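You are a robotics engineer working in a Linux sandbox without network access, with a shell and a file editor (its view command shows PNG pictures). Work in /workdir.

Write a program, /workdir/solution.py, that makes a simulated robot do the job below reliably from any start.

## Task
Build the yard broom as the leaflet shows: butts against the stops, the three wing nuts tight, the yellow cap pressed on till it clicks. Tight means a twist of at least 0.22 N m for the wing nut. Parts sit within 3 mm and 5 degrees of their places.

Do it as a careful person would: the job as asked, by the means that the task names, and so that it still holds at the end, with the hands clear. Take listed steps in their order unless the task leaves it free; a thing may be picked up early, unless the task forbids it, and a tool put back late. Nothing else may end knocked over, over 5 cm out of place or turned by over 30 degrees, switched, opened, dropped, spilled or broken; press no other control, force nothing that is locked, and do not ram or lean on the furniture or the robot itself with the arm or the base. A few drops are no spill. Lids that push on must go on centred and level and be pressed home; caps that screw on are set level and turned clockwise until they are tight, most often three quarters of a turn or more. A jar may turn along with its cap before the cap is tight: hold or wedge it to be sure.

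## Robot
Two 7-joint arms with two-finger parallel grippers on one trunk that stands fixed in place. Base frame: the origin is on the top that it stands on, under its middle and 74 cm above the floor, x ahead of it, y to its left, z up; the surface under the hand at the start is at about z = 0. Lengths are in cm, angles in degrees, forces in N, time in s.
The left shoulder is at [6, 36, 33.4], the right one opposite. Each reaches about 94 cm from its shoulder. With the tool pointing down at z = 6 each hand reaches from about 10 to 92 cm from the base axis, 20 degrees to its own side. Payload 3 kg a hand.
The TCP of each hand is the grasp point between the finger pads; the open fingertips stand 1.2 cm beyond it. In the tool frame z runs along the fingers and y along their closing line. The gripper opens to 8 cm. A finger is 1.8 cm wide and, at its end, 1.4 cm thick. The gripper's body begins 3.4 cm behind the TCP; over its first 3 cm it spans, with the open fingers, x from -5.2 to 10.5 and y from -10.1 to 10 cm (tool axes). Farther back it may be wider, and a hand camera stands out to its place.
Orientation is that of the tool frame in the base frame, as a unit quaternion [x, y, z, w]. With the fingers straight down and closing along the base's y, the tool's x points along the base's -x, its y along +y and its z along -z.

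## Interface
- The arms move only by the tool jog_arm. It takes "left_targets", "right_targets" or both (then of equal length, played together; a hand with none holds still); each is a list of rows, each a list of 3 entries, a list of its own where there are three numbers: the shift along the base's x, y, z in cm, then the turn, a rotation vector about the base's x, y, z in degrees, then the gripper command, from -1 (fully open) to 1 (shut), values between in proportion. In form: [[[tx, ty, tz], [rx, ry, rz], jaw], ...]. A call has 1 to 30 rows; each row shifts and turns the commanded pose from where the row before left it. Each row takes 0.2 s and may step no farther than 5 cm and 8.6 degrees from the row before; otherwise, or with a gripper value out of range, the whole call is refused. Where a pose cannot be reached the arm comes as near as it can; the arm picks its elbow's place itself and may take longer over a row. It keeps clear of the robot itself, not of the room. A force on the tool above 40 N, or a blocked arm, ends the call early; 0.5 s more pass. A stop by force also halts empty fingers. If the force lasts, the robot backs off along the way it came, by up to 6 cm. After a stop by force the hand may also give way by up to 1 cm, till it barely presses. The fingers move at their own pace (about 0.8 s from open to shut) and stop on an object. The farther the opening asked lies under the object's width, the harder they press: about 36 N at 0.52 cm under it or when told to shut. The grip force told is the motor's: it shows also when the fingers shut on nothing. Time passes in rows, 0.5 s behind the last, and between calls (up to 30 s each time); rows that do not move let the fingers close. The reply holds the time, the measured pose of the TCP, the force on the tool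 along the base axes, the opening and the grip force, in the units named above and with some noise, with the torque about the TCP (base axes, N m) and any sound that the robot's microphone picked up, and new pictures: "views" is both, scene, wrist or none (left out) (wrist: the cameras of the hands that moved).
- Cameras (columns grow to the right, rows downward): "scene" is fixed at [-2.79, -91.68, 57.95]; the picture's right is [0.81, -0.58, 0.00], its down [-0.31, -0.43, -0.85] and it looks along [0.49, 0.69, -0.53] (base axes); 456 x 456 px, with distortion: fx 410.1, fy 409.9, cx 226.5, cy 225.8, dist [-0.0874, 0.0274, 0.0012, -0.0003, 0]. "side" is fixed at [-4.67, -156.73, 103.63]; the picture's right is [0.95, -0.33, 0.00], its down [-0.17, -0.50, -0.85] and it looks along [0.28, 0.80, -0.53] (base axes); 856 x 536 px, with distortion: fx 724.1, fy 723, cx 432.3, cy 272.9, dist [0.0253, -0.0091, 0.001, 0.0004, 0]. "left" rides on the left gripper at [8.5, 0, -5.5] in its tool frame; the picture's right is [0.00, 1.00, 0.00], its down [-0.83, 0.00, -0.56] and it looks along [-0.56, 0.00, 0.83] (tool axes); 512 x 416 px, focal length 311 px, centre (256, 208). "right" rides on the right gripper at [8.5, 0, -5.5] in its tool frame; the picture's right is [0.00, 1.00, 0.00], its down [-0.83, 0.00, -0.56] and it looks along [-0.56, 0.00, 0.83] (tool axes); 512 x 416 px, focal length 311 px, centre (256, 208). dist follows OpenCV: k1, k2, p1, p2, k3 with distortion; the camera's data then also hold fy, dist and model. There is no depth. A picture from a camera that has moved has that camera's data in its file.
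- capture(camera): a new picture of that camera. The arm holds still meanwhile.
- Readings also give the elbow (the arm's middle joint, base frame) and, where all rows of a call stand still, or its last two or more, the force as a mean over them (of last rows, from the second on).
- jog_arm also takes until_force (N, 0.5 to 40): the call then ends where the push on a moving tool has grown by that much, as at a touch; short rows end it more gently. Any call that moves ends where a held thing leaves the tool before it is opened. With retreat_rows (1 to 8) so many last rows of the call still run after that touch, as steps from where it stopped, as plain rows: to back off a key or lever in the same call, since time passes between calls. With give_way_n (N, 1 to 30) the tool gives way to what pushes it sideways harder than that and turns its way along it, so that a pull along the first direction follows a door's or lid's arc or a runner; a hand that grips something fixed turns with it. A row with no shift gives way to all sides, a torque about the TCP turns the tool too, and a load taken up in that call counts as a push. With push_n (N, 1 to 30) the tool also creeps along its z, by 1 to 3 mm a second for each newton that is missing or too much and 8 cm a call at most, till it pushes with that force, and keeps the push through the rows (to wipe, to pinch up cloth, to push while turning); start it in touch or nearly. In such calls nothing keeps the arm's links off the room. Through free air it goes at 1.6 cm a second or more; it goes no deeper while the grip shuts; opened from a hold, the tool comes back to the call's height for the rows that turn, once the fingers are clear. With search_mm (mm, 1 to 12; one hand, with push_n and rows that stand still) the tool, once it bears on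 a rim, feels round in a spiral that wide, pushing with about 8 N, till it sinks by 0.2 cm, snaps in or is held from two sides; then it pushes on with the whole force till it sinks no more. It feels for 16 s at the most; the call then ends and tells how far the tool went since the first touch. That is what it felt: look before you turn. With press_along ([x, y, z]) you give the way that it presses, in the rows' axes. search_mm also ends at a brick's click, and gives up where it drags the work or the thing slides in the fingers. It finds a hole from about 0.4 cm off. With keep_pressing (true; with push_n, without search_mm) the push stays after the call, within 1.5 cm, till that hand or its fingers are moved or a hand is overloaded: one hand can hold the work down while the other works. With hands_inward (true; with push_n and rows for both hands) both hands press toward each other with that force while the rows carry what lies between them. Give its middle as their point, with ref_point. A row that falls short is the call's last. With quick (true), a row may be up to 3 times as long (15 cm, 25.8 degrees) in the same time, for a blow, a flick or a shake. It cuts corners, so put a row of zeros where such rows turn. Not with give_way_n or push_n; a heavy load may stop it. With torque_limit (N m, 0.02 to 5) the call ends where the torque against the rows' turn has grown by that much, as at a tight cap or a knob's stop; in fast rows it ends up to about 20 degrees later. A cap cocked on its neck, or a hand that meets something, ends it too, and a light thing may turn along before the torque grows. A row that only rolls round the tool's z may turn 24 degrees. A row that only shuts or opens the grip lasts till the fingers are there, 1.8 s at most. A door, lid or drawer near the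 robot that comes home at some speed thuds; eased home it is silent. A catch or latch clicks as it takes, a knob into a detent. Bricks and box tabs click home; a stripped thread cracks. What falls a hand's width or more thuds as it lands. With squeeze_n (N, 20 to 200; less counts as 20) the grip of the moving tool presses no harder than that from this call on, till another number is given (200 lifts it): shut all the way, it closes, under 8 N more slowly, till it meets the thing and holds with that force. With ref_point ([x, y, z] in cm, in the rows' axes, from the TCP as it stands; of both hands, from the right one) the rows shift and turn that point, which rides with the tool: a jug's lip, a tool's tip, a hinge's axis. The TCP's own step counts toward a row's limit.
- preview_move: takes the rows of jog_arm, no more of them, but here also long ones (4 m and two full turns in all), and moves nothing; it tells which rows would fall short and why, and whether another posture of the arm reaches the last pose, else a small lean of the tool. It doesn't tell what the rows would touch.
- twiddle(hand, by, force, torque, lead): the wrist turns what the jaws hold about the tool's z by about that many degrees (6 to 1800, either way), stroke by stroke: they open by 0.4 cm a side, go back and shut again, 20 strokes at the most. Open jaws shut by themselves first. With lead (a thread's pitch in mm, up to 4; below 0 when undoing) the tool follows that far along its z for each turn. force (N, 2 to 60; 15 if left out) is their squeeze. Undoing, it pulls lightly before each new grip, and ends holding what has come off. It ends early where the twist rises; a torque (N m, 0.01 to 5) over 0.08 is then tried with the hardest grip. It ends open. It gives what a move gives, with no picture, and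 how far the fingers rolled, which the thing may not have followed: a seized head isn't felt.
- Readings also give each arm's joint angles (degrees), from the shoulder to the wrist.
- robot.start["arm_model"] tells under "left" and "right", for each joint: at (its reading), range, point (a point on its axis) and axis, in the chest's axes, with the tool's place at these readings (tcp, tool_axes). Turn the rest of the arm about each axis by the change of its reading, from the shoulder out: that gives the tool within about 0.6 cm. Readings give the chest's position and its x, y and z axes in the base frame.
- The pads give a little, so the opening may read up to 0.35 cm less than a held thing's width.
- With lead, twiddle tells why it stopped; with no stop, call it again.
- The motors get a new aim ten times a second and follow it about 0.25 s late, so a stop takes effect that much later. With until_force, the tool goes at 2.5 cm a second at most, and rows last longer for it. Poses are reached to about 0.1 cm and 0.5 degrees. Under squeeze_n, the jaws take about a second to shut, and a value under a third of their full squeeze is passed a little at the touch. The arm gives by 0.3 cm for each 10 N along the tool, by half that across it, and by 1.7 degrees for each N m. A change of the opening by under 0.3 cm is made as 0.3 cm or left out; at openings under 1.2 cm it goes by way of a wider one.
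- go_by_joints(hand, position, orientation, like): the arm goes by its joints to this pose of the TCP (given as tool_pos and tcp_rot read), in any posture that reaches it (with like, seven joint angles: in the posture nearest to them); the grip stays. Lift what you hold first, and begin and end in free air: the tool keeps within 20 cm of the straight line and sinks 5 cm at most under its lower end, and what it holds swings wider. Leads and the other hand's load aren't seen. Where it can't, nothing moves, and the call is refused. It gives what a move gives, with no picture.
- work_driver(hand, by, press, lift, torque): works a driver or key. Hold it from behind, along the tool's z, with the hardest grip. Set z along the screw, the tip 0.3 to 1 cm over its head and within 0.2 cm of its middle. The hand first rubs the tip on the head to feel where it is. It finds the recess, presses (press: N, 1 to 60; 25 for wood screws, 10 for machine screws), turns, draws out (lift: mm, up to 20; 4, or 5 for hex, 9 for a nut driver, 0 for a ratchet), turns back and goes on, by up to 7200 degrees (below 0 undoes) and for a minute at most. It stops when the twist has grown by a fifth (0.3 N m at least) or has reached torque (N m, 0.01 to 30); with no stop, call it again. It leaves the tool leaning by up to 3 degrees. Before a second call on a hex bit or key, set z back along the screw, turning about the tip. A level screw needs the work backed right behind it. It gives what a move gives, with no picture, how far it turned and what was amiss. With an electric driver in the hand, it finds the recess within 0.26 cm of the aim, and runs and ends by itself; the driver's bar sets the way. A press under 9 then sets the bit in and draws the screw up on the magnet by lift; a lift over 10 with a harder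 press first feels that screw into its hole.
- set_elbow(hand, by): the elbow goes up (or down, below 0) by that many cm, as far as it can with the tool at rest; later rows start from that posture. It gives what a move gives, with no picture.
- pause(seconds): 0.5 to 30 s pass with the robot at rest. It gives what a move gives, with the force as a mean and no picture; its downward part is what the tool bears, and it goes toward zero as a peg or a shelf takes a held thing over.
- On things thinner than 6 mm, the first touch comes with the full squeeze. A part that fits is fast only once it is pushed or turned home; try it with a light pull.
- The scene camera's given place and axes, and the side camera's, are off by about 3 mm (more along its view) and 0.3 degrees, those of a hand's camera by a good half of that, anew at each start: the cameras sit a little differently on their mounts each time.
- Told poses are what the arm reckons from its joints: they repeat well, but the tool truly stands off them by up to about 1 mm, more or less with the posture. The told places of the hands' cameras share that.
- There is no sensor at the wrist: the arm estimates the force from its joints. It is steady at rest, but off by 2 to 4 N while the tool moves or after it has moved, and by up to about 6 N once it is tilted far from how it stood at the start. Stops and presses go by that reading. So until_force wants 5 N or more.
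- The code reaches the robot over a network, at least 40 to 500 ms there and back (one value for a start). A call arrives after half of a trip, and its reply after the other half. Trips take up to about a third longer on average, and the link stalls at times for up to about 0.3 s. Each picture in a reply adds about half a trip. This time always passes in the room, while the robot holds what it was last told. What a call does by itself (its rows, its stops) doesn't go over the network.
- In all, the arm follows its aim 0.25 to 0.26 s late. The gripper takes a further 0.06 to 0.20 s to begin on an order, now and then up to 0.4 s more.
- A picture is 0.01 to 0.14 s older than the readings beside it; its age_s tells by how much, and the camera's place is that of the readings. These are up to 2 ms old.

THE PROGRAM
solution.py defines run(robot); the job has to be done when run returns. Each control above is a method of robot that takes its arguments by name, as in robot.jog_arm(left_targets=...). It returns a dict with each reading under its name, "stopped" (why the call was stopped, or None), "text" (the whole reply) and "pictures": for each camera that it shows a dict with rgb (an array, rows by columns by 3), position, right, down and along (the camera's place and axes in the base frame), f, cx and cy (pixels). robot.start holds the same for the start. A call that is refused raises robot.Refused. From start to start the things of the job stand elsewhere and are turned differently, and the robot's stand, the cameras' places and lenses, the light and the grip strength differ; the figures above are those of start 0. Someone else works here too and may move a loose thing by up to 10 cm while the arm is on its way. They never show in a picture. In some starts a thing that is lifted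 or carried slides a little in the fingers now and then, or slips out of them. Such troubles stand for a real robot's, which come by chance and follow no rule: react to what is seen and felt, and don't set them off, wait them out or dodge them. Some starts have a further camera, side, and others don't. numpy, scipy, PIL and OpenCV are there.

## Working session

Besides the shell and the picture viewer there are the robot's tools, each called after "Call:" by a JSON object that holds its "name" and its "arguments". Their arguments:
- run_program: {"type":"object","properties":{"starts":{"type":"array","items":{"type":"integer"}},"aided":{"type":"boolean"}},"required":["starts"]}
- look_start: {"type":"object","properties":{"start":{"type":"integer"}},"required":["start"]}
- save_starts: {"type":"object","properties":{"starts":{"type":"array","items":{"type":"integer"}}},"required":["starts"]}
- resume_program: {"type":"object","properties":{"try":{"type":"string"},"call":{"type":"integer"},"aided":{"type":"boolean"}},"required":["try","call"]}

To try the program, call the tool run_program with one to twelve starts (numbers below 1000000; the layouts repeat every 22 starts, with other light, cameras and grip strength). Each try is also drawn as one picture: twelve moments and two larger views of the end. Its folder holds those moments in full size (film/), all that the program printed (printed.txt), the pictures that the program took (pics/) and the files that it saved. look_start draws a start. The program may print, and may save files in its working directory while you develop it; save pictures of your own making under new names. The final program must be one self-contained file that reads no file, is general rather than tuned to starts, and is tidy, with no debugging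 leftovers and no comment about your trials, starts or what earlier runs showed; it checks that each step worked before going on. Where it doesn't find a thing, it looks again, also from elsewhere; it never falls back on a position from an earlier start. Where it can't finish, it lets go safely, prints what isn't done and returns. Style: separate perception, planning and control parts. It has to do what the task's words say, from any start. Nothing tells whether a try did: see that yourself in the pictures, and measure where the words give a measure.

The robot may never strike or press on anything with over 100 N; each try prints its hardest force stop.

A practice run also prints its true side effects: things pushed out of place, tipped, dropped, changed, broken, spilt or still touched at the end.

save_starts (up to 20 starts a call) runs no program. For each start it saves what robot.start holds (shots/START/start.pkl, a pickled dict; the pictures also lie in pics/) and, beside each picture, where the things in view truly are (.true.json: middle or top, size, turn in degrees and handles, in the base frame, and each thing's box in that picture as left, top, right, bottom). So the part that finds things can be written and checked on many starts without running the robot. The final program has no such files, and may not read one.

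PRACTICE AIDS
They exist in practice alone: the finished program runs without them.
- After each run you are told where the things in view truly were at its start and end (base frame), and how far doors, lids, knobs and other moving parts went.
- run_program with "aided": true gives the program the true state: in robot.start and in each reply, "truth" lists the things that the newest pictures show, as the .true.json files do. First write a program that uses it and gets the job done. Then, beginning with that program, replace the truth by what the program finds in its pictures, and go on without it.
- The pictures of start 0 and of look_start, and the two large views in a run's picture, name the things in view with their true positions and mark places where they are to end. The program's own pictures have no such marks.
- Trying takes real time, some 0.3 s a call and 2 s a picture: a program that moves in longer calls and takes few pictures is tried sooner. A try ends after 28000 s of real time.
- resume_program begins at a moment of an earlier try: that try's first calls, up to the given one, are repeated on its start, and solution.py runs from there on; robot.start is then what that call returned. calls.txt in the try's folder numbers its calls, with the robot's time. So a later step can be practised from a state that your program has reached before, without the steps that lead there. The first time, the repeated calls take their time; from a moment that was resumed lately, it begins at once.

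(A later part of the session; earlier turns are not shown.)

```bash
cd /workdir && cat src/p10*.py src/p20*.py
```

```text
# ======================================================================================
# Shapes of the things. Each is a function of the eye's place, in the thing's own axes,
# and lists the edges that show from there. The named cue is stronger on an edge's left.
# ======================================================================================

Edge = namedtuple("Edge", "points tangents cue")

# Shell and cover: origin on the underside, x toward the handle.
OUTLINE = np.array([(-7.4, -12), (0.95, -12), (7.4, -2.33), (7.4, 2.33), (0.95, 12), (-7.4, 12)])
STUDS = np.array([(-3.915, 10.61, 0), (-3.915, -10.61, 0), (4.195, 0, 0)])
SHELL_FLOOR, STUD_TOP, STUD_RADIUS, HOLE_RADIUS = 0.6, 4.8, 0.3, 0.35
FAN_CENTRE, FAN_STEP, STOP_RADIUS, STOP_THICK, STOP_TOP = 52.9, 2.37, 53.28, 0.53, 2.19
COVER_THICK, KNOB_X, KNOB_WIDTH, KNOB_TOP = 0.6, -3.915, 2.0, 2.2
# Clamp bar: origin on its top face, y along it. The tray's origin is its middle, x toward the bar.
BAR_HALF, BAR_THICK, BAR_ON_TRAY = (1.3, 11.8), 0.3, (2.94, 0.0, 2.3)
TRAY_HALF, TRAY_TOP = (4.8, 13.5), 0.8
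WASHERS_ON_TRAY = [(-2.7, y, 1.9) for y in (1.5, 6.5, 11.5)]
WASHER_RADIUS, WASHER_THICK = 1.08, 0.2
# Bundle, handle, grip and cap: x along the axis, from the butt, the thick end or the mouth.
BUNDLE_LENGTH, BUTT_RADIUS, TIP_RADIUS, TIE, TIE_RADIUS = 35.0, 0.9, 1.5, (9.5, 11.3), 1.1
HANDLE_LENGTH, HANDLE_STEP, HANDLE_RADIUS, SPIGOT_RADIUS, HANDLE_HOLE = 33.0, 20.0, 1.2, 1.0, 3.1
GRIP_LENGTH, GRIP_RADIUS = 11.0, 1.47
CAP_BODY, CAP_LENGTH, CAP_RADIUS, CAP_DEPTH = 2.3, 4.3, 1.4, 2.0
# Wing nut: origin on its underside, z along the thread, the wings along x.
BOSS_RADIUS, BOSS_HEIGHT, WING_HALF = 0.7, 0.9, 0.14
WING = np.array([(0.7, 0.3), (1.12, 0.5), (1.7, 1.3), (1.65, 1.7), (1.45, 1.9), (1.2, 1.88), (0.87, 1.74),
                 (0.56, 0.9)])
# The leaflet's board: origin at the middle of its foot, x away from the reader.
LEAFLET_HALF, LEAFLET_LEAN = 21.0, 58.0


def line(a, b, count, cue, margin=0.07):
    a, b = np.array(a, float), np.array(b, float)
    share = np.linspace(margin, 1 - margin, count)[:, None]
    return Edge(a + share * (b - a), np.tile(unit(b - a), (count, 1)), cue)


def arc(centre, radius, count, cue, start=0.0, end=360.0, e1=EX, e2=EY):
    angle = np.radians(start + (np.arange(count) + 0.5) / count * (end - start))[:, None]
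    spoke = np.cos(angle) * e1 + np.sin(angle) * e2
    tangent = np.sign(end - start) * (np.cos(angle) * e2 - np.sin(angle) * e1)
    return Edge(np.asarray(centre) + radius * spoke, tangent, cue)


def polygon(corners, z, spacing, cue):
    """The sides of a level polygon whose corners run anticlockwise."""
    return [line((*a, z), (*b, z), max(3, int(np.linalg.norm(b - a) / spacing)), cue)
            for a, b in zip(corners, np.roll(corners, -1, axis=0))]


def rectangle(half_x, half_y, centre=(0, 0)):
    return np.array([(-1, -1), (1, -1), (1, 1), (-1, 1)]) * (half_x, half_y) + centre


def eye_axes(a, axis, eye):
    """Across the axis: the direction to the eye, the one at right angles, and the distance."""
    toward = eye - a - axis * ((eye - a) @ axis)
    return unit(toward), np.cross(axis, unit(toward)), np.linalg.norm(toward)


def flanks(a, b, radius_a, radius_b, eye, count, cue):
    """The two outlines of a round rod from a to b."""
    a, b = np.array(a, float), np.array(b, float)
    near, side, distance = eye_axes(a, unit(b - a), eye)
    lean = min(radius_a / max(distance, 1e-6), 0.95)
    right, left = (lean * near + sign * np.sqrt(1 - lean ** 2) * side for sign in (1, -1))
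    return [line(a + radius_a * right, b + radius_b * right, count, cue),
            line(b + radius_b * left, a + radius_a * left, count, cue)]


def rod_end(centre, outward, radius, eye, count, cue, spread=60.0):
    """The part of a rod's end that stands against the background."""
    centre = np.array(centre, float)
    near, side, _ = eye_axes(centre, outward, eye)
    if (eye - centre) @ outward > 0:
        return arc(centre, radius, count, cue, -spread, spread, -near, -side)
    return arc(centre, radius, count, cue, spread, -spread, near, side)


def stud_edges(eye, foot):
    edges = []
    for stud in STUDS:
        edges += flanks(stud + foot * EZ, stud + (STUD_TOP - 0.1) * EZ, STUD_RADIUS, STUD_RADIUS,
                        eye, 5, "any")
        edges.append(arc(stud + STUD_TOP * EZ, 0.2, 8, "any"))
    return edges


def stud_shape(eye):
    """The end of one stud, from its top: its grey is warmer than the blue of the cover."""
    return (flanks(-1.1 * EZ, -0.1 * EZ, STUD_RADIUS, STUD_RADIUS, eye, 5, "warm")
            + [rod_end(-0.1 * EZ, EZ, STUD_RADIUS, eye, 12, "warm", 85)])


def ring_shape(eye):
    """The rim of a washer that lies on the cover."""
    return [arc((0, 0, 0), WASHER_RADIUS, 36, "blue", 360, 0)]


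def shell_shape(eye):
    edges = polygon(OUTLINE, SHELL_FLOOR, 0.6, "blue")
    for radius in (STOP_RADIUS, STOP_RADIUS - STOP_THICK):
        edges.append(arc((FAN_CENTRE, 0, STOP_TOP), radius, 24, "any", 171, 189))
    for y in (-1.67, -1.29, 1.29, 1.67):
        edges.append(line((1.25, y, 1.88), (7.17, y, 1.88), 8, "any"))
    return edges + stud_edges(eye, 3.0)


def cover_shape(eye):
    holes = [arc(stud + COVER_THICK * EZ, HOLE_RADIUS, 12, "dark") for stud in STUDS]
    return polygon(OUTLINE, COVER_THICK, 0.6, "blue") + holes


def bar_shape(eye):
    holes = [arc((0, stud[1], 0), HOLE_RADIUS, 16, "any") for stud in STUDS[:2]]
    return polygon(rectangle(*BAR_HALF), 0.0, 0.35, "any") + holes


def tray_shape(eye):
    """The three sides that the bar does not hide, and the bar."""
    sides = polygon(rectangle(*TRAY_HALF), TRAY_TOP, 0.4, "warm")
    return sides[:1] + sides[2:] + polygon(rectangle(*BAR_HALF, BAR_ON_TRAY[:2]), BAR_ON_TRAY[2], 0.8, "any")


def washer_shape(eye):
    return [arc(-0.05 * EZ, WASHER_RADIUS, 36, "any"), arc((0, 0, 0), 0.33, 16, "any")]


def bundle_shape(eye):
    """From close by, the stripes of the sticks drown all but the tie. Its ends are less exact than the butt."""
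    start, end = TIE[0] * EX, TIE[1] * EX
    close = np.hypot(eye[1], eye[2]) < 8.0
    tie = (flanks(start, end, TIE_RADIUS, TIE_RADIUS, eye, 12 if close else 4, "green")
           + [rod_end(centre, outward, 1.0, eye, 12 if close else 3, "green", 45)
              for centre, outward in ((start, -EX), (end, EX))])
    if close:
        return tie
    return (tie + flanks((0, 0, 0), start, BUTT_RADIUS, BUTT_RADIUS, eye, 16, "warm")
            + flanks(end, BUNDLE_LENGTH * EX, BUTT_RADIUS, TIP_RADIUS - 0.05, eye, 30, "warm")
            + [rod_end((0, 0, 0), -EX, BUTT_RADIUS, eye, 20, "warm")])


def handle_shape(eye):
    step, end = HANDLE_STEP * EX, HANDLE_LENGTH * EX
    return (flanks((0, 0, 0), step, HANDLE_RADIUS, HANDLE_RADIUS, eye, 36, "warm")
            + flanks(step, end, SPIGOT_RADIUS, SPIGOT_RADIUS, eye, 24, "warm")
            + [rod_end((0, 0, 0), -EX, HANDLE_RADIUS, eye, 8, "warm"),
               rod_end(end, EX, SPIGOT_RADIUS, eye, 8, "warm"),
               arc((HANDLE_HOLE, 0, HANDLE_RADIUS - 0.02), HOLE_RADIUS, 20, "dark")])


def spigot_shape(eye):
    """The end of the handle, which the grip leaves bare."""
    start, end = (HANDLE_LENGTH - CAP_DEPTH + 0.2) * EX, HANDLE_LENGTH * EX
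    return flanks(start, end, SPIGOT_RADIUS, SPIGOT_RADIUS, eye, 14, "warm") + [rod_end(end, EX, SPIGOT_RADIUS, eye, 14, "warm")]


def grip_shape(eye):
    end = GRIP_LENGTH * EX
    return (flanks((0, 0, 0), end, GRIP_RADIUS, GRIP_RADIUS, eye, 24, "dark")
            + [rod_end((0, 0, 0), -EX, GRIP_RADIUS, eye, 12, "dark", 70),
               rod_end(end, EX, GRIP_RADIUS, eye, 12, "dark", 70)])


def cap_shape(eye):
    end = CAP_BODY * EX
    shoulder = rod_end(end, EX, CAP_RADIUS, eye, 12, "yellow", 85)
    beside_loop = np.r_[0:4, 8:12]
    return (flanks((0, 0, 0), end, CAP_RADIUS, CAP_RADIUS, eye, 10, "yellow")
            + [rod_end((0, 0, 0), -EX, CAP_RADIUS, eye, 16, "yellow", 75),
               Edge(shoulder.points[beside_loop], shoulder.tangents[beside_loop], "yellow")])


def nut_shape(eye):
    top = BOSS_HEIGHT * EZ
    edges = flanks((0, 0, 0), top, BOSS_RADIUS, BOSS_RADIUS, eye, 4, "any")
    edges.append(rod_end((0, 0, 0), -EZ, BOSS_RADIUS, eye, 8, "any"))
    if unit(eye)[2] > 0.4:
        edges += [arc(top, BOSS_RADIUS, 20, "any"), arc(top, 0.36, 12, "any")]
    else:
        edges.append(rod_end(top, EZ, BOSS_RADIUS, eye, 6, "any", 45))
    for side in (1, -1):
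        for (xa, za), (xb, zb) in zip(WING, WING[1:]):
            count = max(1, int(np.hypot(xb - xa, zb - za) / 0.16))
            rim_shows = unit(eye) @ unit((side * (zb - za), 0, xa - xb)) > 0.45
            for y in (WING_HALF, -WING_HALF) if rim_shows else (np.copysign(WING_HALF, eye[1]),):
                edges.append(line((side * xa, y, za), (side * xb, y, zb), count, "any", 0.5 / count))
    return edges


def leaflet_shape(eye):
    foot, up = LEAFLET_HALF * EY, 12.0 * (turn(-LEAFLET_LEAN * EY) @ EX)
    return [line(foot, -foot, 40, "light"), line(-foot, up - foot, 14, "light"),
            line(up + foot, foot, 14, "light")]


def pads_shape(opening):
    """The black finger pads as the hand's own camera sees them, in the tool's axes."""
    sides = [((0.85, 0.1, 0.942), (0.85, 0.8, 0.942), 8), ((0.896, 0.94, 0.8), (0.896, 0.94, -0.45), 14),
             ((0.55, 0.842, -0.56), (-0.65, 0.842, -0.56), 10),
             ((-0.85, 0.75, -0.592), (-0.85, 0.15, -0.592), 8), ((-0.85, 0.006, -0.5), (-0.85, 0.006, -0.05), 6)]
    out, mirror = opening / 2 * EY, np.array([1, -1, 1])
    return ([line(b + out, a + out, count, "dark") for a, b, count in sides]
            + [line((a + out) * mirror, (b + out) * mirror, count, "dark") for a, b, count in sides])


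# ======================================================================================
# Perception
# ======================================================================================

CAMERA_MOUNT = Pose((8.5, 0, -5.5), turn(-34.2 * EY) @ turn(90 * EZ))

Fit = namedtuple("Fit", "pose share seen")


class Camera:
    """What is known of one hand camera: how it sits off its told place, and its colour cast."""

    def __init__(self):
        self.offset = Pose()
        self.gains = np.ones(3, np.float32)


class View:
    """One picture of a hand camera, with the poses of the camera and of its tool."""

    def __init__(self, picture, camera, opening):
        u, _, vt = np.linalg.svd(np.column_stack([picture[k] for k in ("right", "down", "along")]))
        told = Pose(picture["position"], u @ vt)
        self.tool = told @ CAMERA_MOUNT.inv()
        self.eye = told @ camera.offset
        self.rgb = np.asarray(picture["rgb"], np.float32) * camera.gains
        self.focal = picture["f"]
        self.centre = np.array([picture["cx"], picture["cy"]]) - 0.5
        self.opening = opening
        self.clear = np.ones(self.rgb.shape[:2], np.uint8)
        self._cues = {}
        self._hide_fingers()

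    def _hide_fingers(self):
        rings = [(1.0, 0.95, -0.06, 1.5), (-0.65, 1.0, -0.06, 1.6), (-0.65, 1.0, 0.7, 1.6), (-4.0, 1.3, 0.2, 3.0)]
        for side in (1, -1):
            for pair in (rings[:2], rings[2:]):
                self.hide(self.tool([(sx * half, side * (self.opening / 2 + y), z)
                                     for z, half, *ys in pair for y in ys for sx in (1, -1)]))

    def outline(self, corners):
        """The pixels that the convex body with these corners covers."""
        hull = cv2.convexHull(np.clip(self.project(corners) * 8, -30000, 30000).astype(np.int32))
        return cv2.fillConvexPoly(np.zeros_like(self.clear), hull, 1, shift=3)

    def hide(self, corners):
        """Leave out of account whatever lies behind the body with these corners."""
        self.clear &= 1 - cv2.dilate(self.outline(corners), np.ones((5, 5)))

    def project(self, points):
        local = (np.asarray(points, float) - self.eye.p) @ self.eye.R
        return local[..., :2] / np.maximum(local[..., 2:], 0.05) * self.focal + self.centre

    def on_level(self, pixels, z):
        """Where the rays of these pixels meet the height z."""
        flat = (np.asarray(pixels, float) - self.centre) / self.focal
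        rays = np.concatenate([flat, np.ones_like(flat[..., :1])], -1) @ self.eye.R.T
        return self.eye.p + rays * (z - self.eye.p[2]) / np.minimum(rays[..., 2:], -1e-3)

    def sample(self, image, pixels, mode=cv2.INTER_LINEAR):
        shape = pixels.shape[:-1]
        flat = np.clip(pixels, -1e4, 1e4).astype(np.float32).reshape(-1, 2)
        grid = np.concatenate([flat, np.zeros((-len(flat) % 1024, 2), np.float32)]).reshape(-1, 1024, 2)
        values = cv2.remap(image, grid, None, mode, borderMode=cv2.BORDER_REPLICATE)
        return values.reshape(-1, *image.shape[2:])[:len(flat)].reshape(*shape, *image.shape[2:])

    def shows(self, pixels, border=3):
        far = np.array(self.clear.shape[::-1]) - 1 - border
        inside = np.all((pixels >= border) & (pixels <= far), axis=-1)
        return inside & (self.sample(self.clear, pixels, cv2.INTER_NEAREST) > 0)

    def cue(self, name):
        """The picture as one number a pixel (three for "any") that marks a kind of surface."""
        if name not in self._cues:
            red, green, blue = np.moveaxis(self.rgb, -1, 0)
            self._cues[name] = np.ascontiguousarray({
                "any": lambda: self.rgb * 0.58,
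                "light": lambda: self.rgb.mean(-1),
                "dark": lambda: -self.rgb.mean(-1),
                "blue": lambda: blue - red,
                "warm": lambda: 90 * np.log((red + 20) / (blue + 20)),
                "green": lambda: 1.5 * green - red - 0.5 * blue,
                "yellow": lambda: (red + green) / 2 - blue,
            }[name](), np.float32)
        return self._cues[name]

    def mask(self, colour):
        """The pixels that have the colour of a kind of thing."""
        if "mask " + colour not in self._cues:
            red, green, blue = np.moveaxis(np.log(cv2.GaussianBlur(self.rgb, (0, 0), 0.8) + 6), -1, 0)
            self._cues["mask " + colour] = (self.clear & {
                "blue": lambda: blue - red > 0.5,
                "green": lambda: (green - red > 0.15) & (green - blue > 0.3),
                "yellow": lambda: (green - blue > 0.72) & (red - green < 0.33) & (red - green > -0.1),
                "warm": lambda: (red - blue > 0.17) & (red - green > 0.02),
                "brown": lambda: (red - blue > 0.42) & (red - green > 0.23),
                "plain": lambda: red - blue < 0.17,
                "pale": lambda: (np.abs(red - blue) < 0.17) & (green > np.median(green) + 0.2),
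                "black": lambda: (np.abs(red - blue) < 0.5) & (green < np.percentile(green, 70) - 0.75),
            }[colour]()).astype(np.uint8)
        return self._cues["mask " + colour]


def gather(edges):
    """One array each for the points, the tangents and the cues of a list of edges."""
    return (np.vstack([e.points for e in edges]), np.vstack([e.tangents for e in edges]),
            np.concatenate([[e.cue] * len(e.points) for e in edges]))


def image_normals(view, points, tangents):
    """The pixels of edge points, and the unit normals there that point to the cue's side."""
    pixels = view.project(points)
    along = unit(view.project(points + 0.01 * tangents) - pixels)
    return pixels, along[..., ::-1] * (1, -1)


def edge_offsets(view, pixels, normals, cue, reach):
    """How far along its normal each point's edge lies in the picture, and how strong it is."""
    steps = np.arange(-reach - 2.0, reach + 2.01, 0.5)
    spots = (pixels[:, None, None] + steps[:, None, None] * normals[:, None, None]
             + np.array([-1.0, 0, 1])[:, None] * (normals[:, ::-1] * (1, -1))[:, None, None])
    profile = view.sample(view.cue(cue), spots, cv2.INTER_CUBIC).mean(2)
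    slope = 2 * ndimage.gaussian_filter1d(profile, 1.5, axis=1, order=1)
    if slope.ndim == 3:
        slope = np.linalg.norm(slope, axis=-1)
    before, here, after = slope[:, :-2], slope[:, 1:-1], slope[:, 2:]
    peaks = np.where((here >= before) & (here > after), here, 0) * np.exp(-0.7 * (steps[1:-1] / reach) ** 2)
    row, best = np.arange(len(pixels)), np.argmax(peaks, 1)
    before, here, after = before[row, best], here[row, best], after[row, best]
    fine = 0.25 * (before - after) / np.minimum(before - 2 * here + after, -1e-6)
    return steps[best + 1] + np.clip(fine, -0.5, 0.5), np.where(peaks[row, best] > 0, here, 0)


def match_edges(shape, pose, view, reach):
    """Per edge point that shows: its offset, its strength, and the offset's gain per change of pose."""
    points, tangents, cues = gather(shape(pose.inv()(view.eye.p)))
    pixels, normals = image_normals(view, pose(points), tangents @ pose.R.T)
    keep = view.shows(pixels)
    points, cues, pixels, normals = points[keep], cues[keep], pixels[keep], normals[keep]
    offsets, strengths = np.zeros((2, len(points)))
    for cue in set(cues):
        mine = cues == cue
        offsets[mine], strengths[mine] = edge_offsets(view, pixels[mine], normals[mine], cue, reach)
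    local = (pose(points) - view.eye.p) @ view.eye.R
    slant = -np.sum(normals * local[:, :2], 1) / local[:, 2]
    per_shift = (np.column_stack([normals, slant]) * view.focal / local[:, 2:]) @ view.eye.R.T @ pose.R
    return offsets, strengths, np.hstack([per_shift, np.radians(np.cross(points, per_shift))])


def fit_pose(shape, guess, views, slack, reaches=(8, 5, 3, 2, 1.5), axes=None):
    """Move a shape from a guessed pose till its edges lie on those of the pictures.

    slack tells how far it may stray along and about the x, y and z of axes (its own, if
    none are given). The fit also tells how many edge points show and what share was met.
    """
    axes = guess if axes is None else axes
    held = axes.inv() @ guess
    lever = np.cross(np.eye(3), held.p).T * np.pi / 180
    basis = np.block([[held.R.T, held.R.T @ lever], [np.zeros((3, 3)), held.R.T]]) * np.asarray(slack, float)
    state, pose = np.zeros(6), guess
    for reach in reaches:
        offsets, strengths, gains = map(np.concatenate, zip(*(match_edges(shape, pose, v, reach) for v in views)))
        if len(offsets) < 8:
            return Fit(pose, 0.0, len(offsets))
        trust, gains, step = np.clip((strengths - 1.5) / 4, 0, 1), gains @ basis, np.zeros(6)
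        for scale in reach * np.array([1.0, 0.6, 0.4, 0.3, 0.25, 0.25]):
            weights = trust / (1 + ((offsets - gains @ step) / scale) ** 2) ** 2
            step = np.linalg.solve(gains.T * weights @ gains + np.eye(6), gains.T @ (weights * offsets) - state)
        state += step
        pose = axes.varied(state * slack) @ held
    met = (np.abs(offsets - gains @ step) < 1.0) & (strengths > 2.5)
    return Fit(pose, float(met.mean()), len(offsets))


def edge_scores(shape, pose, view, shifts, blur):
    """How well a shape's edges are met (0 to 1) for each of many small shifts of one pose."""
    points, tangents, cues = gather(shape(pose.inv()(view.eye.p)))
    pixels, normals = image_normals(view, pose(points), tangents @ pose.R.T)
    pixels = view.project(pose(points) + np.asarray(shifts)[:, None])
    votes = np.zeros(pixels.shape[:2])
    for cue in set(cues):
        mine = cues == cue
        slopes = view.sample(gradient(view, "light" if cue == "any" else cue, blur), pixels[:, mine])
        across = np.sum(slopes * normals[mine], -1) / np.sqrt(np.sum(slopes ** 2, -1) + (5.0 / blur) ** 2)
        votes[:, mine] = 1.5 * across ** 2 - 0.5 if cue == "any" else across * np.abs(across)
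    shown = view.shows(pixels)
    return (votes * shown).sum(1) / np.maximum(shown.sum(1), 0.6 * len(points))


def gradient(view, cue, blur):
    key = f"slope {cue} {blur}"
    if key not in view._cues:
        smooth = cv2.GaussianBlur(view.cue(cue), (0, 0), blur)
        view._cues[key] = np.dstack([cv2.Scharr(smooth, -1, 1, 0), cv2.Scharr(smooth, -1, 0, 1)]) / 32
    return view._cues[key]


def level_shifts(span, step):
    ticks = np.arange(-int(span / step), int(span / step) + 1) * step
    return np.array([(x, y, 0) for x in ticks for y in ticks])


def search_pose(shape, poses, views, shifts, blur=1.5, keep=1):
    """The best few of all these poses under all these shifts."""
    found = []
    for pose in poses:
        scores = sum(edge_scores(shape, pose, view, shifts, blur) for view in views)
        found.append((scores.max(), pose.shifted(shifts[np.argmax(scores)])))
    return [pose for _, pose in sorted(found, key=lambda item: -item[0])[:keep]]


def best_fit(shape, guesses, views, slack, **options):
    return max((fit_pose(shape, guess, views, slack, **options) for guess in guesses), key=lambda fit: fit.share)


def calibrate(camera, pictures, opening):
    """Take a camera's colour cast from the grey table, and its place from the finger pads."""
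    camera.offset, camera.gains = Pose(), np.ones(3, np.float32)
    views = [View(picture, camera, opening) for picture in pictures]
    pixels = np.vstack([view.rgb[view.clear > 0][::7] for view in views]) + 1
    tint = np.median(pixels / pixels.mean(1, keepdims=True), axis=0)
    camera.gains = (1 / tint).astype(np.float32)
    for view in views:
        view.eye = Pose()
        view.clear[:] = 1
    pads = lambda eye: pads_shape(opening)
    shifts, fits = level_shifts(0.64, 0.04), []
    for depth in (-0.5, -0.25, 0.0, 0.25, 0.5):
        tool, = search_pose(pads, [CAMERA_MOUNT.inv().shifted(depth * EZ)], views, shifts, 2.5)
        fits.append(fit_pose(pads, tool, views, (0.3, 0.3, 0.3, 0, 0, 0.2), (6, 4, 3, 2, 1.5, 1.5), Pose(tool.p)))
    best = max(fits, key=lambda fit: fit.share)
    if best.share > 0.5:
        camera.offset = CAMERA_MOUNT.inv() @ best.pose.inv()
    return best.share
```

```bash
cd /workdir && cat src/p30*.py; cat dev/tl.py tmp/p2.py
```

```text
TABLE = np.array([(-6.0, -85.0), (84.0, 100.0)])
ON_TABLE, IN_BROOM = (1.0, 1.0, 0.02, 0.0, 0.0, 4.0), (1.0, 1.0, 0.2, 0.7, 0.7, 4.0)
FINE = (4, 3, 2, 1.5)
BUNDLE_REST = Pose(BUTT_RADIUS * EZ, turn(-1.0 * EY))


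class TopView:
    """Pictures laid together as if seen from straight above, true at the height z."""

    def __init__(self, views, z, step=0.4):
        corners = np.vstack([view.on_level([(0, 0), (511, 0), (0, 415), (511, 415)], 0.0) for view in views])
        low, high = np.clip([corners[:, :2].min(0), corners[:, :2].max(0)], *TABLE)
        xs, ys = (np.arange(a, b + 2 * step, step) for a, b in zip(low, high))
        self.views, self.step = views, step
        self.points = np.stack(np.meshgrid(xs, ys, [z]), -1)[:, :, 0]
        self.pixels = [view.project(self.points) for view in views]
        self.shown = np.array([view.shows(pixels) for view, pixels in zip(views, self.pixels)])

    def mean(self, image_of):
        """Per cell, the mean over the views that show it; zero where none does."""
        values = [view.sample(np.float32(image_of(view)), pixels) for view, pixels in zip(self.views, self.pixels)]
        return np.float32((values * self.shown).sum(0) / np.maximum(self.shown.sum(0), 1))

    def evidence(self, colour):
        return self.mean(lambda view: 2.0 * view.mask(colour) - 1)

    def peaks(self, scores, least, apart, most=16):
        """The cells with the highest scores, best first, none closer to another than apart."""
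        scores, found = scores.copy(), []
        while scores.max() > least and len(found) < most:
            cell = np.unravel_index(np.argmax(scores), scores.shape)
            found.append(cell)
            scores[np.linalg.norm(self.points - self.points[cell], axis=-1) < apart] = -1
        return found

    def matches(self, stencil, yaws, least, apart):
        """Poses where a stencil fits. It lists (colour, polygon of that colour, polygon of its surround)."""
        size = int(max(np.linalg.norm(outer, axis=1).max() for _, _, outer in stencil) / self.step) + 1
        maps = [self.evidence(colour) for colour, _, _ in stencil]
        best, best_yaw = np.full((2, *maps[0].shape), -1.0)
        for yaw in yaws:
            scores, to_cells = 0, turn(yaw * EZ)[:2, :2].T / self.step
            for evidence, (_, *polygons) in zip(maps, stencil):
                inner, outer = (cv2.fillPoly(np.zeros((2 * size + 1, 2 * size + 1), np.float32),
                                             [np.int32(16 * (corners @ to_cells + size))], 1.0, shift=4)
                                for corners in polygons)
                ring = outer * (1 - inner)
                kernel = (inner / inner.sum() - ring / ring.sum()) / (2 * len(stencil))
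                scores = scores + cv2.filter2D(evidence, -1, kernel, borderType=cv2.BORDER_CONSTANT)
            best_yaw[scores > best] = yaw
            best = np.maximum(best, scores)
        return [Pose(self.points[cell], turn(best_yaw[cell] * EZ)) for cell in self.peaks(best, least, apart)]


def good(fits, share):
    """The poses of the fits that meet this share of their edges, best first."""
    return [fit.pose for fit in sorted(fits, key=lambda fit: -fit.share) if fit.share > share]


def half_turned(pose, length=0.0):
    """The pose end for end, of a thing that reaches this far along its x."""
    return pose @ Pose.flat(length, 0, 0, 180)


def standing(point, yaw=0.0):
    """The pose of a grip or cap that stands on its mouth."""
    return Pose(point, turn(yaw * EZ) @ turn(-90 * EY))


def lying_nut(middle, yaw, roll=0.0):
    """The pose of a nut on its side, with its thread along yaw."""
    return Pose(middle, turn(yaw * EZ) @ turn(90 * EY) @ turn((90 + roll) * EZ)) @ Pose(-0.95 * EZ)


def share_of(colour, points, views):
    """The share of these points that the views show in this colour."""
    votes = np.concatenate([view.sample(view.mask(colour), view.project(points))[view.shows(view.project(points))]
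                            for view in views])
    return float(votes.mean()) if len(votes) else 0.0


def has_ribs(pose, views):
    """Tell a shell from a cover by how much the picture varies where the ribs are."""
    spots = pose([(x, side * y, 1.2) for x in np.arange(-6.6, -1, 0.4) for y in np.arange(6.6, 9, 0.1)
                  for side in (1, -1)])
    slopes = [0.0]
    for view in views:
        pixels = view.project(spots)
        slope = np.linalg.norm(view.sample(gradient(view, "light", 1.0), pixels), axis=-1)
        slopes.extend((slope / (view.sample(view.cue("light"), pixels) + 1))[view.shows(pixels)])
    return np.median(slopes) > 0.021


def find_plates(views, ribbed):
    stencil = [("blue", OUTLINE * 0.97, OUTLINE * (1.3, 1.2))]
    fits = [fit_pose(shell_shape if ribbed else cover_shape, guess.shifted(-SHELL_FLOOR * EZ), views, ON_TABLE)
            for guess in TopView(views, SHELL_FLOOR).matches(stencil, range(0, 360, 6), 0.5, 14)]
    return [pose for pose in good(fits, 0.3) if has_ribs(pose, views) == ribbed]


def find_shells(views):
    return find_plates(views, True)


def find_covers(views):
    return find_plates(views, False)


def find_trays(views):
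    """The tray shows as the strip of light wood beside the bar."""
    stencil = [("warm", rectangle(3.0, 13.3), rectangle(4.8, 15.0))]
    fits = [best_fit(tray_shape, [pose @ Pose((1.6, 0, -TRAY_TOP)) for pose in (strip, half_turned(strip))],
                     views, ON_TABLE)
            for strip in TopView(views, TRAY_TOP).matches(stencil, range(0, 180, 4), 0.45, 10)[:5]]
    wood = np.array([(x, y, TRAY_TOP) for x in (-4.3, -0.5, 0.5) for y in range(-12, 13)])
    return [pose for pose in good(fits, 0.4)
            if share_of("warm", pose(wood), views) - share_of("brown", pose(wood), views) > 0.45][:1]


def find_bars(views):
    """The bar shows as a strip that lacks the colour of the tray, or is lighter than the table."""
    fits = []
    for colour, z in (("plain", BAR_ON_TRAY[2]), ("pale", BAR_THICK)):
        stencil = [(colour, rectangle(1.1, 11.6), rectangle(2.6, 13.0))]
        fits += [fit_pose(bar_shape, guess, views, (1, 1, 0.3, 0, 0, 4))
                 for guess in TopView(views, z).matches(stencil, range(0, 180, 3), 0.35, 8)[:4]]
    return good(fits, 0.65)[:1]


def find_bundles(views):
    tie = np.mean(TIE)
    body = np.array([(0, -0.8), (11, -0.8), (35, -1.3), (35, 1.3), (11, 0.8), (0, 0.8)]) - (tie, 0)
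    stencil = [("green", rectangle(0.7, 0.8), rectangle(2.0, 1.0)),
               ("warm", body, rectangle(19.0, 2.0, (BUNDLE_LENGTH / 2 - tie, 0)))]
    rest = Pose((-tie, 0, -1.4)) @ BUNDLE_REST
    return good([fit_pose(bundle_shape, guess @ rest, views, (1.0, 0.5, 0.02, 0, 0, 2.0))
                 for guess in TopView(views, 1.4).matches(stencil, range(0, 360, 3), 0.5, 2.0)], 0.35)


def find_handles(views):
    stencil = [("brown", rectangle(16.3, 0.9), rectangle(18.0, 2.6))]
    guesses = [guess @ Pose(-HANDLE_LENGTH / 2 * EX)
               for guess in TopView(views, HANDLE_RADIUS).matches(stencil, range(0, 180, 3), 0.4, 6)[:4]]
    return good([best_fit(handle_shape, (guess, half_turned(guess, HANDLE_LENGTH)), views, ON_TABLE)
                 for guess in guesses], 0.52)[:1]


def find_grips(views):
    """A standing grip is dark at every height over one spot; a lying one is a dark strip."""
    layers = [TopView(views, z) for z in (GRIP_RADIUS, 4.0, 6.5, 9.5)]
    top, dark = layers[0], sum(layer.evidence("black") for layer in layers) / len(layers)
    fits = [fit_pose(grip_shape, standing(top.points[cell] * (1, 1, 0)), views, (0.02, 1, 1, 0, 0, 0))
            for cell in top.peaks(cv2.blur(dark, (5, 5)) - cv2.blur(dark, (17, 17)), 0.4, 3.0, 10)]
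    stencil = [("black", rectangle(5.3, 1.2), rectangle(7.0, 3.0))]
    fits += [fit_pose(grip_shape, guess @ Pose(-GRIP_LENGTH / 2 * EX), views, ON_TABLE)
             for guess in top.matches(stencil, range(0, 180, 6), 0.5, 6)[:6]]
    core = [(x, y, z) for x in range(1, 11) for y, z in ((0, 0), (0.8, 0), (-0.8, 0), (0, 0.8), (0, -0.8))]
    return [pose for pose in good(fits, 0.55) if share_of("black", pose(core), views) > 0.8][:1]


def cap_overlap(pose, views):
    """How well a cap's body is filled with yellow, less the yellow that even its loop leaves out."""
    body = np.vstack([arc(x * EX, CAP_RADIUS, 16, "", e1=EY, e2=EZ).points for x in (0, CAP_BODY)])
    loop = np.vstack([arc(3.3 * EX, 1.0, 12, "", e2=across).points for across in (EY, EZ)])
    scores = []
    for view in views:
        if view.shows(view.project(pose(body))).all():
            inside, allowed, near = (view.outline(pose(points)) for points in (body, loop, body * 3 - (2.3, 0, 0)))
            yellow = view.mask("yellow")
            scores.append(((yellow & inside).sum() - (yellow & near & ~(inside | allowed)).sum()) / inside.sum())
    return np.mean(scores) if scores else 0.0


def find_caps(views):
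    top, fits = TopView(views, CAP_RADIUS, 0.25), []
    for cell in top.peaks(cv2.blur(top.evidence("yellow"), (9, 9)), 0.3, 5.0, 4):
        middle = top.points[cell]
        tries = [fit_pose(cap_shape, standing(middle * (1, 1, 0)), views, (0.02, 0.5, 0.5, 0, 0, 0))]
        tries += [fit_pose(cap_shape, Pose(middle, turn(yaw * EZ)) @ Pose(-1.4 * EX), views, (0.5, 0.5, 0.02, 0, 0, 15))
                  for yaw in range(0, 360, 30)]
        fits.append(max(tries, key=lambda fit: fit.share + 3 * cap_overlap(fit.pose, views)))
    return good(fits, 0.5)[:1]


def specks(view):
    """How much a picture varies both ways, round each pixel that has no colour."""
    shade = cv2.GaussianBlur(np.log(view.cue("light") + 15), (0, 0), 1.0)
    across, down = cv2.Scharr(shade, -1, 1, 0) / 32, cv2.Scharr(shade, -1, 0, 1) / 32
    coloured = view.mask("blue") | view.mask("green") | view.mask("yellow")
    grey = cv2.erode(view.clear & ~coloured, np.ones((5, 5))) * cv2.dilate(view.mask("plain"), np.ones((3, 3)))
    spread = 0.8 * view.focal / view.eye.p[2]
    a, b, c = (cv2.GaussianBlur(product * grey, (0, 0), spread) for product in (across ** 2, across * down, down ** 2))
    return np.sqrt(np.maximum((a + c) / 2 - np.hypot((a - c) / 2, b), 0) * spread / 6)


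def find_specks(views, vacant):
    """Spots where small metal parts may lie, the likeliest first; vacant tells which points count."""
    top = TopView(views, 1.0, 0.3)
    scores = top.mean(specks)
    likely = scores > 0.012
    scores[likely] *= vacant(top.points[likely])
    scores *= scores >= cv2.dilate(scores, np.ones((7, 7)))
    return [top.points[cell] for cell in top.peaks(scores, 0.012, 2.5, 8)]


def likeness(shape, fit, core, views):
    """A fit of a metal part, its share weighed by how well the edges' directions agree and its core is grey."""
    agreement = np.mean([edge_scores(shape, fit.pose, view, [(0, 0, 0)], 1.5)[0] for view in views])
    return fit._replace(share=(fit.share + agreement) / 2 * share_of("plain", fit.pose(core), views))


def fit_nut(spot, floor, views):
    """The best fit of a nut that stands or lies near this spot, on a floor of this height."""
    upright = [Pose.flat(*spot[:2], floor, yaw) for yaw in range(0, 180, 6)]
    lying = [lying_nut((*spot[:2], floor + BOSS_RADIUS), yaw, roll) for yaw in range(0, 360, 15) for roll in (-16, 0, 16)]
    core = [(side * x, y, z) for side in (1, -1) for x, y, z in
            ((0.35, 0.35, 0.85), (0.35, -0.35, 0.85), (0.9, 0, 0.8), (1.1, 0, 1.1), (1.3, 0, 1.4), (1.3, 0, 1.7))]
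    return max((likeness(nut_shape, fit_pose(nut_shape, guess, views, slack, FINE), core, views)
                for poses, slack in ((upright, (0.2, 0.2, 0.02, 0, 0, 6)), (lying, (0.2, 0.05, 0.2, 2, 6, 8)))
                for guess in search_pose(nut_shape, poses, views, level_shifts(1.4, 0.1), keep=4)),
               key=lambda fit: fit.share)


def fit_washer(spot, floor, views):
    """The best fit of a washer near this spot, on a floor of this height or on a rest of the tray."""
    poses = [Pose((*spot[:2], z)) for z in (floor + WASHER_THICK, WASHERS_ON_TRAY[0][2])]
    fit = best_fit(washer_shape, search_pose(washer_shape, poses, views, level_shifts(1.4, 0.1)), views,
                   (0.3, 0.3, 0.02, 0, 0, 0), reaches=FINE)
    return likeness(washer_shape, fit, arc((0, 0, 0), 0.75, 12, "").points, views)


def fit_from_above(shape, point, view):
    """The best fit of a small round shape near this point."""
    guesses = search_pose(shape, [Pose(point)], [view], level_shifts(0.8, 0.05), 2.0)
    return best_fit(shape, guesses, [view], (0.2, 0.2, 0.3, 0, 0, 0), reaches=FINE)


def butt_gap(pose, view):
    """How far a bundle lies from this pose against the stop; None if it does not show in that groove."""
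    gaps = np.arange(-2.0, 5.0, 0.05)
    ridge = pose([[(x, y, 0.8) for y in (-0.3, 0, 0.3)] for x in gaps])
    wood = view.sample(np.float32(view.mask("warm")), view.project(ridge)).mean(1)
    butt = gaps[np.argmax(np.cumsum((wood - 0.5)[::-1])[::-1])]
    fit = fit_pose(bundle_shape, pose @ Pose(butt * EX), [view], (0.2, 0.3, 0.05, 0, 0.2, 1), (6, 4, 3, 2, 1.5))
    gap, aside, _ = pose.inv()(fit.pose.p)
    return gap if fit.share > 0.3 and abs(aside) < 0.4 and -0.3 < gap < 4.0 else None


def fit_spigot(handle, view):
    """The best fit of the handle, which can have swung about its stud, to a view of its end."""
    guesses = search_pose(spigot_shape, [handle], [view], level_shifts(1.5, 0.05) @ handle.R.T * (1, 1, 0), 2.0)
    end = fit_pose(spigot_shape, guesses[0], [view], (0.3, 0.3, 0.15, 0, 0, 0), (9, 6, 4, 3, 2, 1.5))
    tip, along = end.pose(HANDLE_LENGTH * EX), unit(end.pose(HANDLE_LENGTH * EX) - handle.p)
    return end._replace(pose=Pose(tip, turn(np.degrees(np.cross(handle.R[:, 0], along))) @ handle.R) @ Pose(-HANDLE_LENGTH * EX))


def wing_yaw(point, view):
    """The heading of the wings of a nut that stands at this point."""
    guesses = search_pose(nut_shape, [Pose(point, turn(yaw * EZ)) for yaw in range(0, 180, 4)], [view],
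                          level_shifts(0.1, 0.1), keep=3)
    return best_fit(nut_shape, guesses, [view], (0.1, 0.1, 0.1, 0, 0, 4), reaches=FINE).pose.yaw


def find_leaflets(views):
    """The leaflet stands beyond the parts: first the line of its foot, then its place along that."""
    top = TopView(views, 0.0)
    feet = top.matches([("pale", rectangle(1.0, 15.0, (1.0, 0)), rectangle(2.0, 15.0))], range(-20, 21, 2), 0.25, 12)
    fits = []
    for foot in [foot for foot in feet if foot.p[0] > 45][:3]:
        foot = fit_pose(leaflet_shape, foot, views, (1, 0, 0, 0, 0, 3)).pose
        foot, = search_pose(leaflet_shape, [foot], views, np.outer(np.arange(-25, 25, 0.2), foot.R[:, 1]), 2.0)
        fits.append(fit_pose(leaflet_shape, foot, views, ON_TABLE))
    return good(fits, 0.35)[:1]


def find_wall(views, beyond):
    """The y at which the table ends on the left: where the pictures grow lighter all along x."""
    top = TopView(views, 0.0)
    rise = top.mean(lambda view: np.roll(view.cue("light"), -4, 1) / (np.roll(view.cue("light"), 4, 1) + 1) - 1)
    xs, ys = top.points[0, :, 0], top.points[:, 0, 1]
    rise = np.abs(np.median(rise[:, (xs > 25) & (xs < 75)], axis=1)) * (ys > beyond)
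    return ys[np.argmax(rise)] - 1.5 if rise.max() > 0.08 else beyond + 6.0
import sys; sys.path.insert(0,'/workdir/dev')
from prog import *
import prog, pickle, glob, time
from vis import L, mont
np.set_printoptions(precision=3,suppress=True,linewidth=200)
def draw(view,items,sc=1,box=None,gain=1.0):
    im=np.clip(view.rgb*gain,0,255).astype(np.uint8)
    im[view.clear==0]//=2
    if sc!=1: im=cv2.resize(im,None,fx=sc,fy=sc,interpolation=cv2.INTER_CUBIC)
    for k,(shape,pose) in enumerate(items):
        pts=gather(shape(pose.inv()(view.eye.p)))[0]
        for u,v in view.project(pose(pts)):
            if abs(u)<3000 and abs(v)<3000:
                if sc>1: cv2.circle(im,(int((u+.5)*sc),int((v+.5)*sc)),1,[(255,0,0),(0,255,0),(255,0,255)][k%3],-1)
                elif 0<=u<511 and 0<=v<415: im[int(v+.5),int(u+.5)]=[(255,0,0),(0,255,0),(255,0,255)][k%3]
    if box is not None:
        b=[max(int(x*sc),0) for x in box]; im=im[b[1]:b[3],b[0]:b[2]]
    return im
def around(view,p,r): 
    u,v=view.project(p); u=np.clip(u,r,512-r); v=np.clip(v,r,416-r); return (u-r,v-r,u+r,v+r)
def survey_views(run):
    Ps=[L(run,f'sv{k}') for k in range(8)]; cams={h:Camera() for h in('left','right')}
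    for h in cams: calibrate(cams[h],[P for P in Ps if P['hand']==h],8.0)
    return [View(P,cams[P['hand']],8.0) for P in Ps]
RUNS=[f'005_start{s}' for s in (1,2,3,6,7,10,12,16)]
f=lambda p:f'({p.p[0]:.2f},{p.p[1]:.2f},{p.p[2]:.2f} y{p.yaw:.1f} t{np.degrees(np.arcsin(p.R[2,0])):.1f},{np.degrees(np.arcsin(np.clip(p.R[2,1],-1,1))):.1f})'
_c={}
def closeup(name,run='004_start0'):
    P=L(run,name); h=P['hand']
    if (run,h) not in _c:
        c=Camera(); calibrate(c,[pickle.load(open(f'/workdir/shots/{run.split("start")[1]}/start.pkl','rb'))['pictures'][h]],8.0); _c[run,h]=c
    return View(P,_c[run,h],P['width'])
def V(run,n):
    run=sorted(glob.glob(f'/workdir/runs/{run}*'))[0]; P=pickle.load(open(f'{run}/v{n:04d}.pkl','rb'))
    c=Camera(); c.offset=Pose(*P['offset']); c.gains=P['gains']; v=View(P,c,P['width']); v.truth=P.get('truth'); return v
def raw(v,gain=1.0): return np.clip(v.rgb*gain,0,255).astype(np.uint8)
import sys; sys.path.insert(0,'/workdir/dev')
from tl import *
buf=[]
def log(*a):
    if a[0]=='   ': buf.append(a[1][:4]+a[2][0].upper()+('' if isinstance(a[3],str) else '>%.0f,%.0f'%tuple(a[3])))
    else:
        t=' '.join(b for b in buf if '>' in b or VERB>400); print('  ',*a,'|',t[-VERB:],flush=True); buf.clear()
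prog.log=log; prog.fp=lambda p:f'({p.p[0]:.0f},{p.p[1]:.0f},{p.yaw:.0f})'
import os
VERB=int(os.environ.get('VERB',150))
KINDS={k.name:k for k in vars(prog).values() if isinstance(k,Kind)}
S0=pickle.load(open('/workdir/shots/0/start.pkl','rb'))
EXTRA={12:[lying_nut((60.5,10,.7),40),Pose.flat(50.3,-3,.8,0)],15:[Pose((43.31,27.72,.7),lying_nut((0,0,0),139.7-90).R)]}
def shop(s,run=None):
    d=run or sorted(glob.glob(f'/workdir/runs/02[234]_start{s}/shop.pkl'))[-1]
    parts,fx=pickle.load(open(d,'rb'))
    w=Workshop([Arm(h,S0['arm_model'][h],S0['chest position']) for h in('left','right')])
    w.parts=[Thing(KINDS[n],Pose(p,R)) for n,p,R in parts]; w.fixtures=[Thing(KINDS[n],Pose(p,R)) for n,p,R in fx]
    wall=w.all(WALL)[-1].pose.p[1]
    for arm,other in zip(w.arms,w.arms[::-1]):
        arm.cramped,arm.parking=wall-arm.shoulder[1]<42,w.parking_stance(arm); w.barriers[other]=arm.barrier(arm.parking)
    if not run:
        if s==18: w.parts=[t for t in w.parts if not(t.kind is NUT and t.pose.p[0]<25)]+[Thing(NUT,Pose((61.46,47.02,.7),lying_nut((0,0,0),-44.5+90).R))]
        if s==13: [t for t in w.all(NUT) if abs(t.pose.p[1]-24.6)<.5][0].pose.p[2]=1.5
        w.parts+=[Thing(NUT,p) for p in EXTRA.get(s,[])]
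    return w
def plan(s):
    w=shop(s); t=time.time(); print('start',s,'tray',prog.fp(w.one(TRAY).pose))
    try: w.choose_site()
    except Trouble as e: print('  FAIL',e,round(time.time()-t)); return
    print('  ->',prog.fp(w.site),round(time.time()-t),flush=True)
if __name__=='__main__':
    for s in sys.argv[1:]: plan(int(s))
```

```bash
cd /workdir && for s in 22 28 33; do echo == $s; grep -n "stock wall\|stock leaflet\|stock tray" runs/036_start$s/log.txt; grep -n "hardest" runs/036_start$s/log.txt | awk -F"{'" '{print $1 " | " $NF}' | cut -c1-260 | awk '{k=$NF} k!=p {print} {p=k}' | head -4; done; sed -n 1,6p runs/036_start22/log.txt | cut -c1-300
```

```text
== 22
64:stock wall (87.50,0.00,0.00 y0.0 t0.0,0.0)
65:stock tray (54.24,4.31,0.00 y3.0 t0.0,0.0)
66:stock leaflet (66.43,-11.41,0.00 y2.8 t58.0,0.0)
67:stock wall (0.00,53.25,0.00 y90.0 t0.0,0.0)
6:  #6 10.8 L4 [45.6  29.82 35.8 ] [-0.2 -4.5  0.2] F[0.2 0.  1.8] Mz0.19 w8.0 e6  stopped in row 4 (left hand): the arm was blocked; the commanded pose is now the measured one  | the left forearm leant on something, up to 37 N': '', 'hardest press of base, tr
7:  #7 12.7 R5 [ 29.93 -17.67  35.95] [  0.1 -29.9  -0.1] F[-2.3  0.8 -0.3] Mz-0.06 w8.0 e5    | the left forearm leant on something, up to 16 N': '', 'hardest press of base, trunk or arm so far': '34 N', 'stops so far': 1}
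241:  #109 228.5 L7 [40.79  3.2   1.26] [-14.6  -0.3  -0.3] F[-0.1 -0.1  1.7] Mz0.28 w4.61 e1  | hardest press of base, trunk or arm so far': '34 N', 'stops so far': 1, 'stopped in row 7 (left hand)': "the force on the tool changed by as much as was asked; the
242:  #110 230.3 L1 [40.8   3.21  1.26] [-14.6  -0.3  -0.3] F[0.2 0.  1.5] Mz0.27 w3.36 e1    | hardest press of base, trunk or arm so far': '34 N', 'stops so far': 1}
== 28
65:stock wall (87.50,0.00,0.00 y0.0 t0.0,0.0)
66:stock tray (53.80,8.43,0.01 y-12.0 t0.0,0.0)
67:stock leaflet (66.75,-8.01,-0.00 y-1.1 t58.0,0.0)
68:stock wall (0.00,53.63,0.00 y90.0 t0.0,0.0)
592:  #375 646.1 L4 [37.11 23.68 37.42] [ 5.5 -3.6 -0.2] F[ 0.4 -0.2  1. ] Mz0.05 w8.01 e3  stopped in row 4 (left hand): the arm was blocked; the commanded pose is now the measured one  | the left forearm leant on something, up to 65 N': '', 'hardest press of
627:  #376 647.0 L1 [37.11 23.68 37.45] [ 5.5 -3.6 -0.2] F[ 0.4 -0.2  0.8] Mz0.04 w8.01 e3    | the left forearm leant on something, up to 17 N': '', 'hardest press of base, trunk or arm so far': '62 N', 'stops so far': 1}
631:  #381 652.6 L4 [37.14 24.04 37.4 ] [ 5.  -3.4  0.2] F[ 0.4 -0.2  1.5] Mz0.14 w8.01 e2  stopped in row 3 (left hand): the arm was blocked (forearm on something outside); the commanded pose is now the measured one  | the left forearm leant on something, up 
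666:  #382 653.6 L1 [37.14 24.03 37.4 ] [ 5.  -3.4  0.2] F[ 0.5 -0.2  1.6] Mz0.13 w8.01 e2    | hardest press of base, trunk or arm so far': '62 N', 'stops so far': 2}
== 33
63:stock wall (87.50,0.00,0.00 y0.0 t0.0,0.0)
64:stock tray (48.60,7.46,-0.01 y3.5 t0.0,0.0)
65:stock leaflet (65.17,-11.21,0.00 y3.0 t58.0,0.0)
66:stock wall (0.00,52.67,0.00 y90.0 t0.0,0.0)
215:  #78 154.8 L4 [38.46 24.69 36.02] [-0.7  0.3  0.1] F[-0.2  1.   0. ] Mz-0.02 w5.18 e2  stopped in row 4 (left hand): the arm was blocked; the commanded pose is now the measured one  | the left forearm leant on something, up to 65 N': '', 'hardest press of
250:  #79 155.6 L1 [38.46 24.69 36.01] [-0.6  0.3  0.1] F[-0.1  0.7 -0.1] Mz-0.02 w5.18 e2    | hardest press of base, trunk or arm so far': '64 N', 'stops so far': 1}
254:  #84 160.5 L4 [38.16 30.59 39.03] [-0.7  0.3 -0.1] F[0.4 0.2 1.2] Mz-0.07 w6.41 e3  stopped in row 4 (left hand): the arm was blocked; the commanded pose is now the measured one  | the left forearm leant on something, up to 37 N': '', 'hardest press of ba
289:  #85 161.3 L1 [38.15 30.58 39.04] [-0.7  0.3 -0.1] F[0.4 0.4 1.2] Mz-0.07 w6.41 e3    | hardest press of base, trunk or arm so far': '64 N', 'stops so far': 2}
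  #1 1.7 L5 [50.01 25.06 36.  ] [ 0.   0.1 -0.2] F[-0.9 -0.9 -0.3] Mz0.1 w8.0 e4   
  #2 3.2 R3 [ 57.95 -39.78  36.  ] [ -0.2 -25.   -0.2] F[-1.1 -0.5  1. ] Mz-0.17 w8.0 e0   
  #3 4.3 R1 [ 57.98 -39.74  35.98] [ -0.1 -25.   -0.2] F[-1.9 -0.5  1.3] Mz-0.16 w8.0 e0 {'views': 'wrist'}  
  #4 7.3 R6 [ 30.14 -39.69  36.03] [  0.2 -29.9   0.2] F[-0.3  0.3 -1.4] Mz-0.24 w8.0 e-1   
  #5 9.1 R1 [ 30.05 -39.68  36.05] [  0.2 -29.9   0.2] F[ 0.1  0.2 -1.3] Mz-0.23 w8.0 e-1 {'views': 'wrist'}  
  #6 10.8 L4 [45.6  29.82 35.8 ] [-0.2 -4.5  0.2] F[0.2 0.  1.8] Mz0.19 w8.0 e6  stopped in row 4 (left hand): the arm was blocked; the commanded pose is now the measured one {'the left forearm leant on something, up to 37 N': '', 'hardest press of base, trunk or arm so far': '34 N', 'stops so far':
```

Call:
{"name": "look_start", "arguments": {"start": 22}}

```text
clock: 0.0
left_tool_pos: [55.19, 9.36, 24.43]
left_tcp_rot: [0.0, 1.0, 0.0, 0.0]
left_wrist_force: [0.0, 0.0, 0.0]
left_moment: [0.0, 0.0, 0.0]
left_width: 8.0
left_grip_force: 0.2
left_joint angles: [46.1, 8.2, -18.1, 122.3, 3.3, 49.9, 26.1]
left_elbow: [16.39, 28.89, 63.59]
right_tool_pos: [48.72, -33.72, 33.57]
right_tcp_rot: [0.0, 1.0, 0.0, 0.0]
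right_wrist_force: [0.0, 0.0, 0.0]
right_moment: [0.0, 0.0, 0.0]
right_width: 8.0
right_grip_force: 0.1
right_joint angles: [1.1, -20.9, 1.9, 140.2, 0.7, 60.7, 2.5]
right_elbow: [2.4, -35.79, 65.91]
chest position: [0.0, -0.0, 33.4]
chest axes: [[1.0, 0.0, 0.0], [0.0, 1.0, 0.0], [0.0, 0.0, 1.0]]
pictures: runs/037_start22/pics/000_scene.png, runs/037_start22/pics/000_right.png, runs/037_start22/pics/000_left.png, runs/037_start22/pics/000_side.png
```

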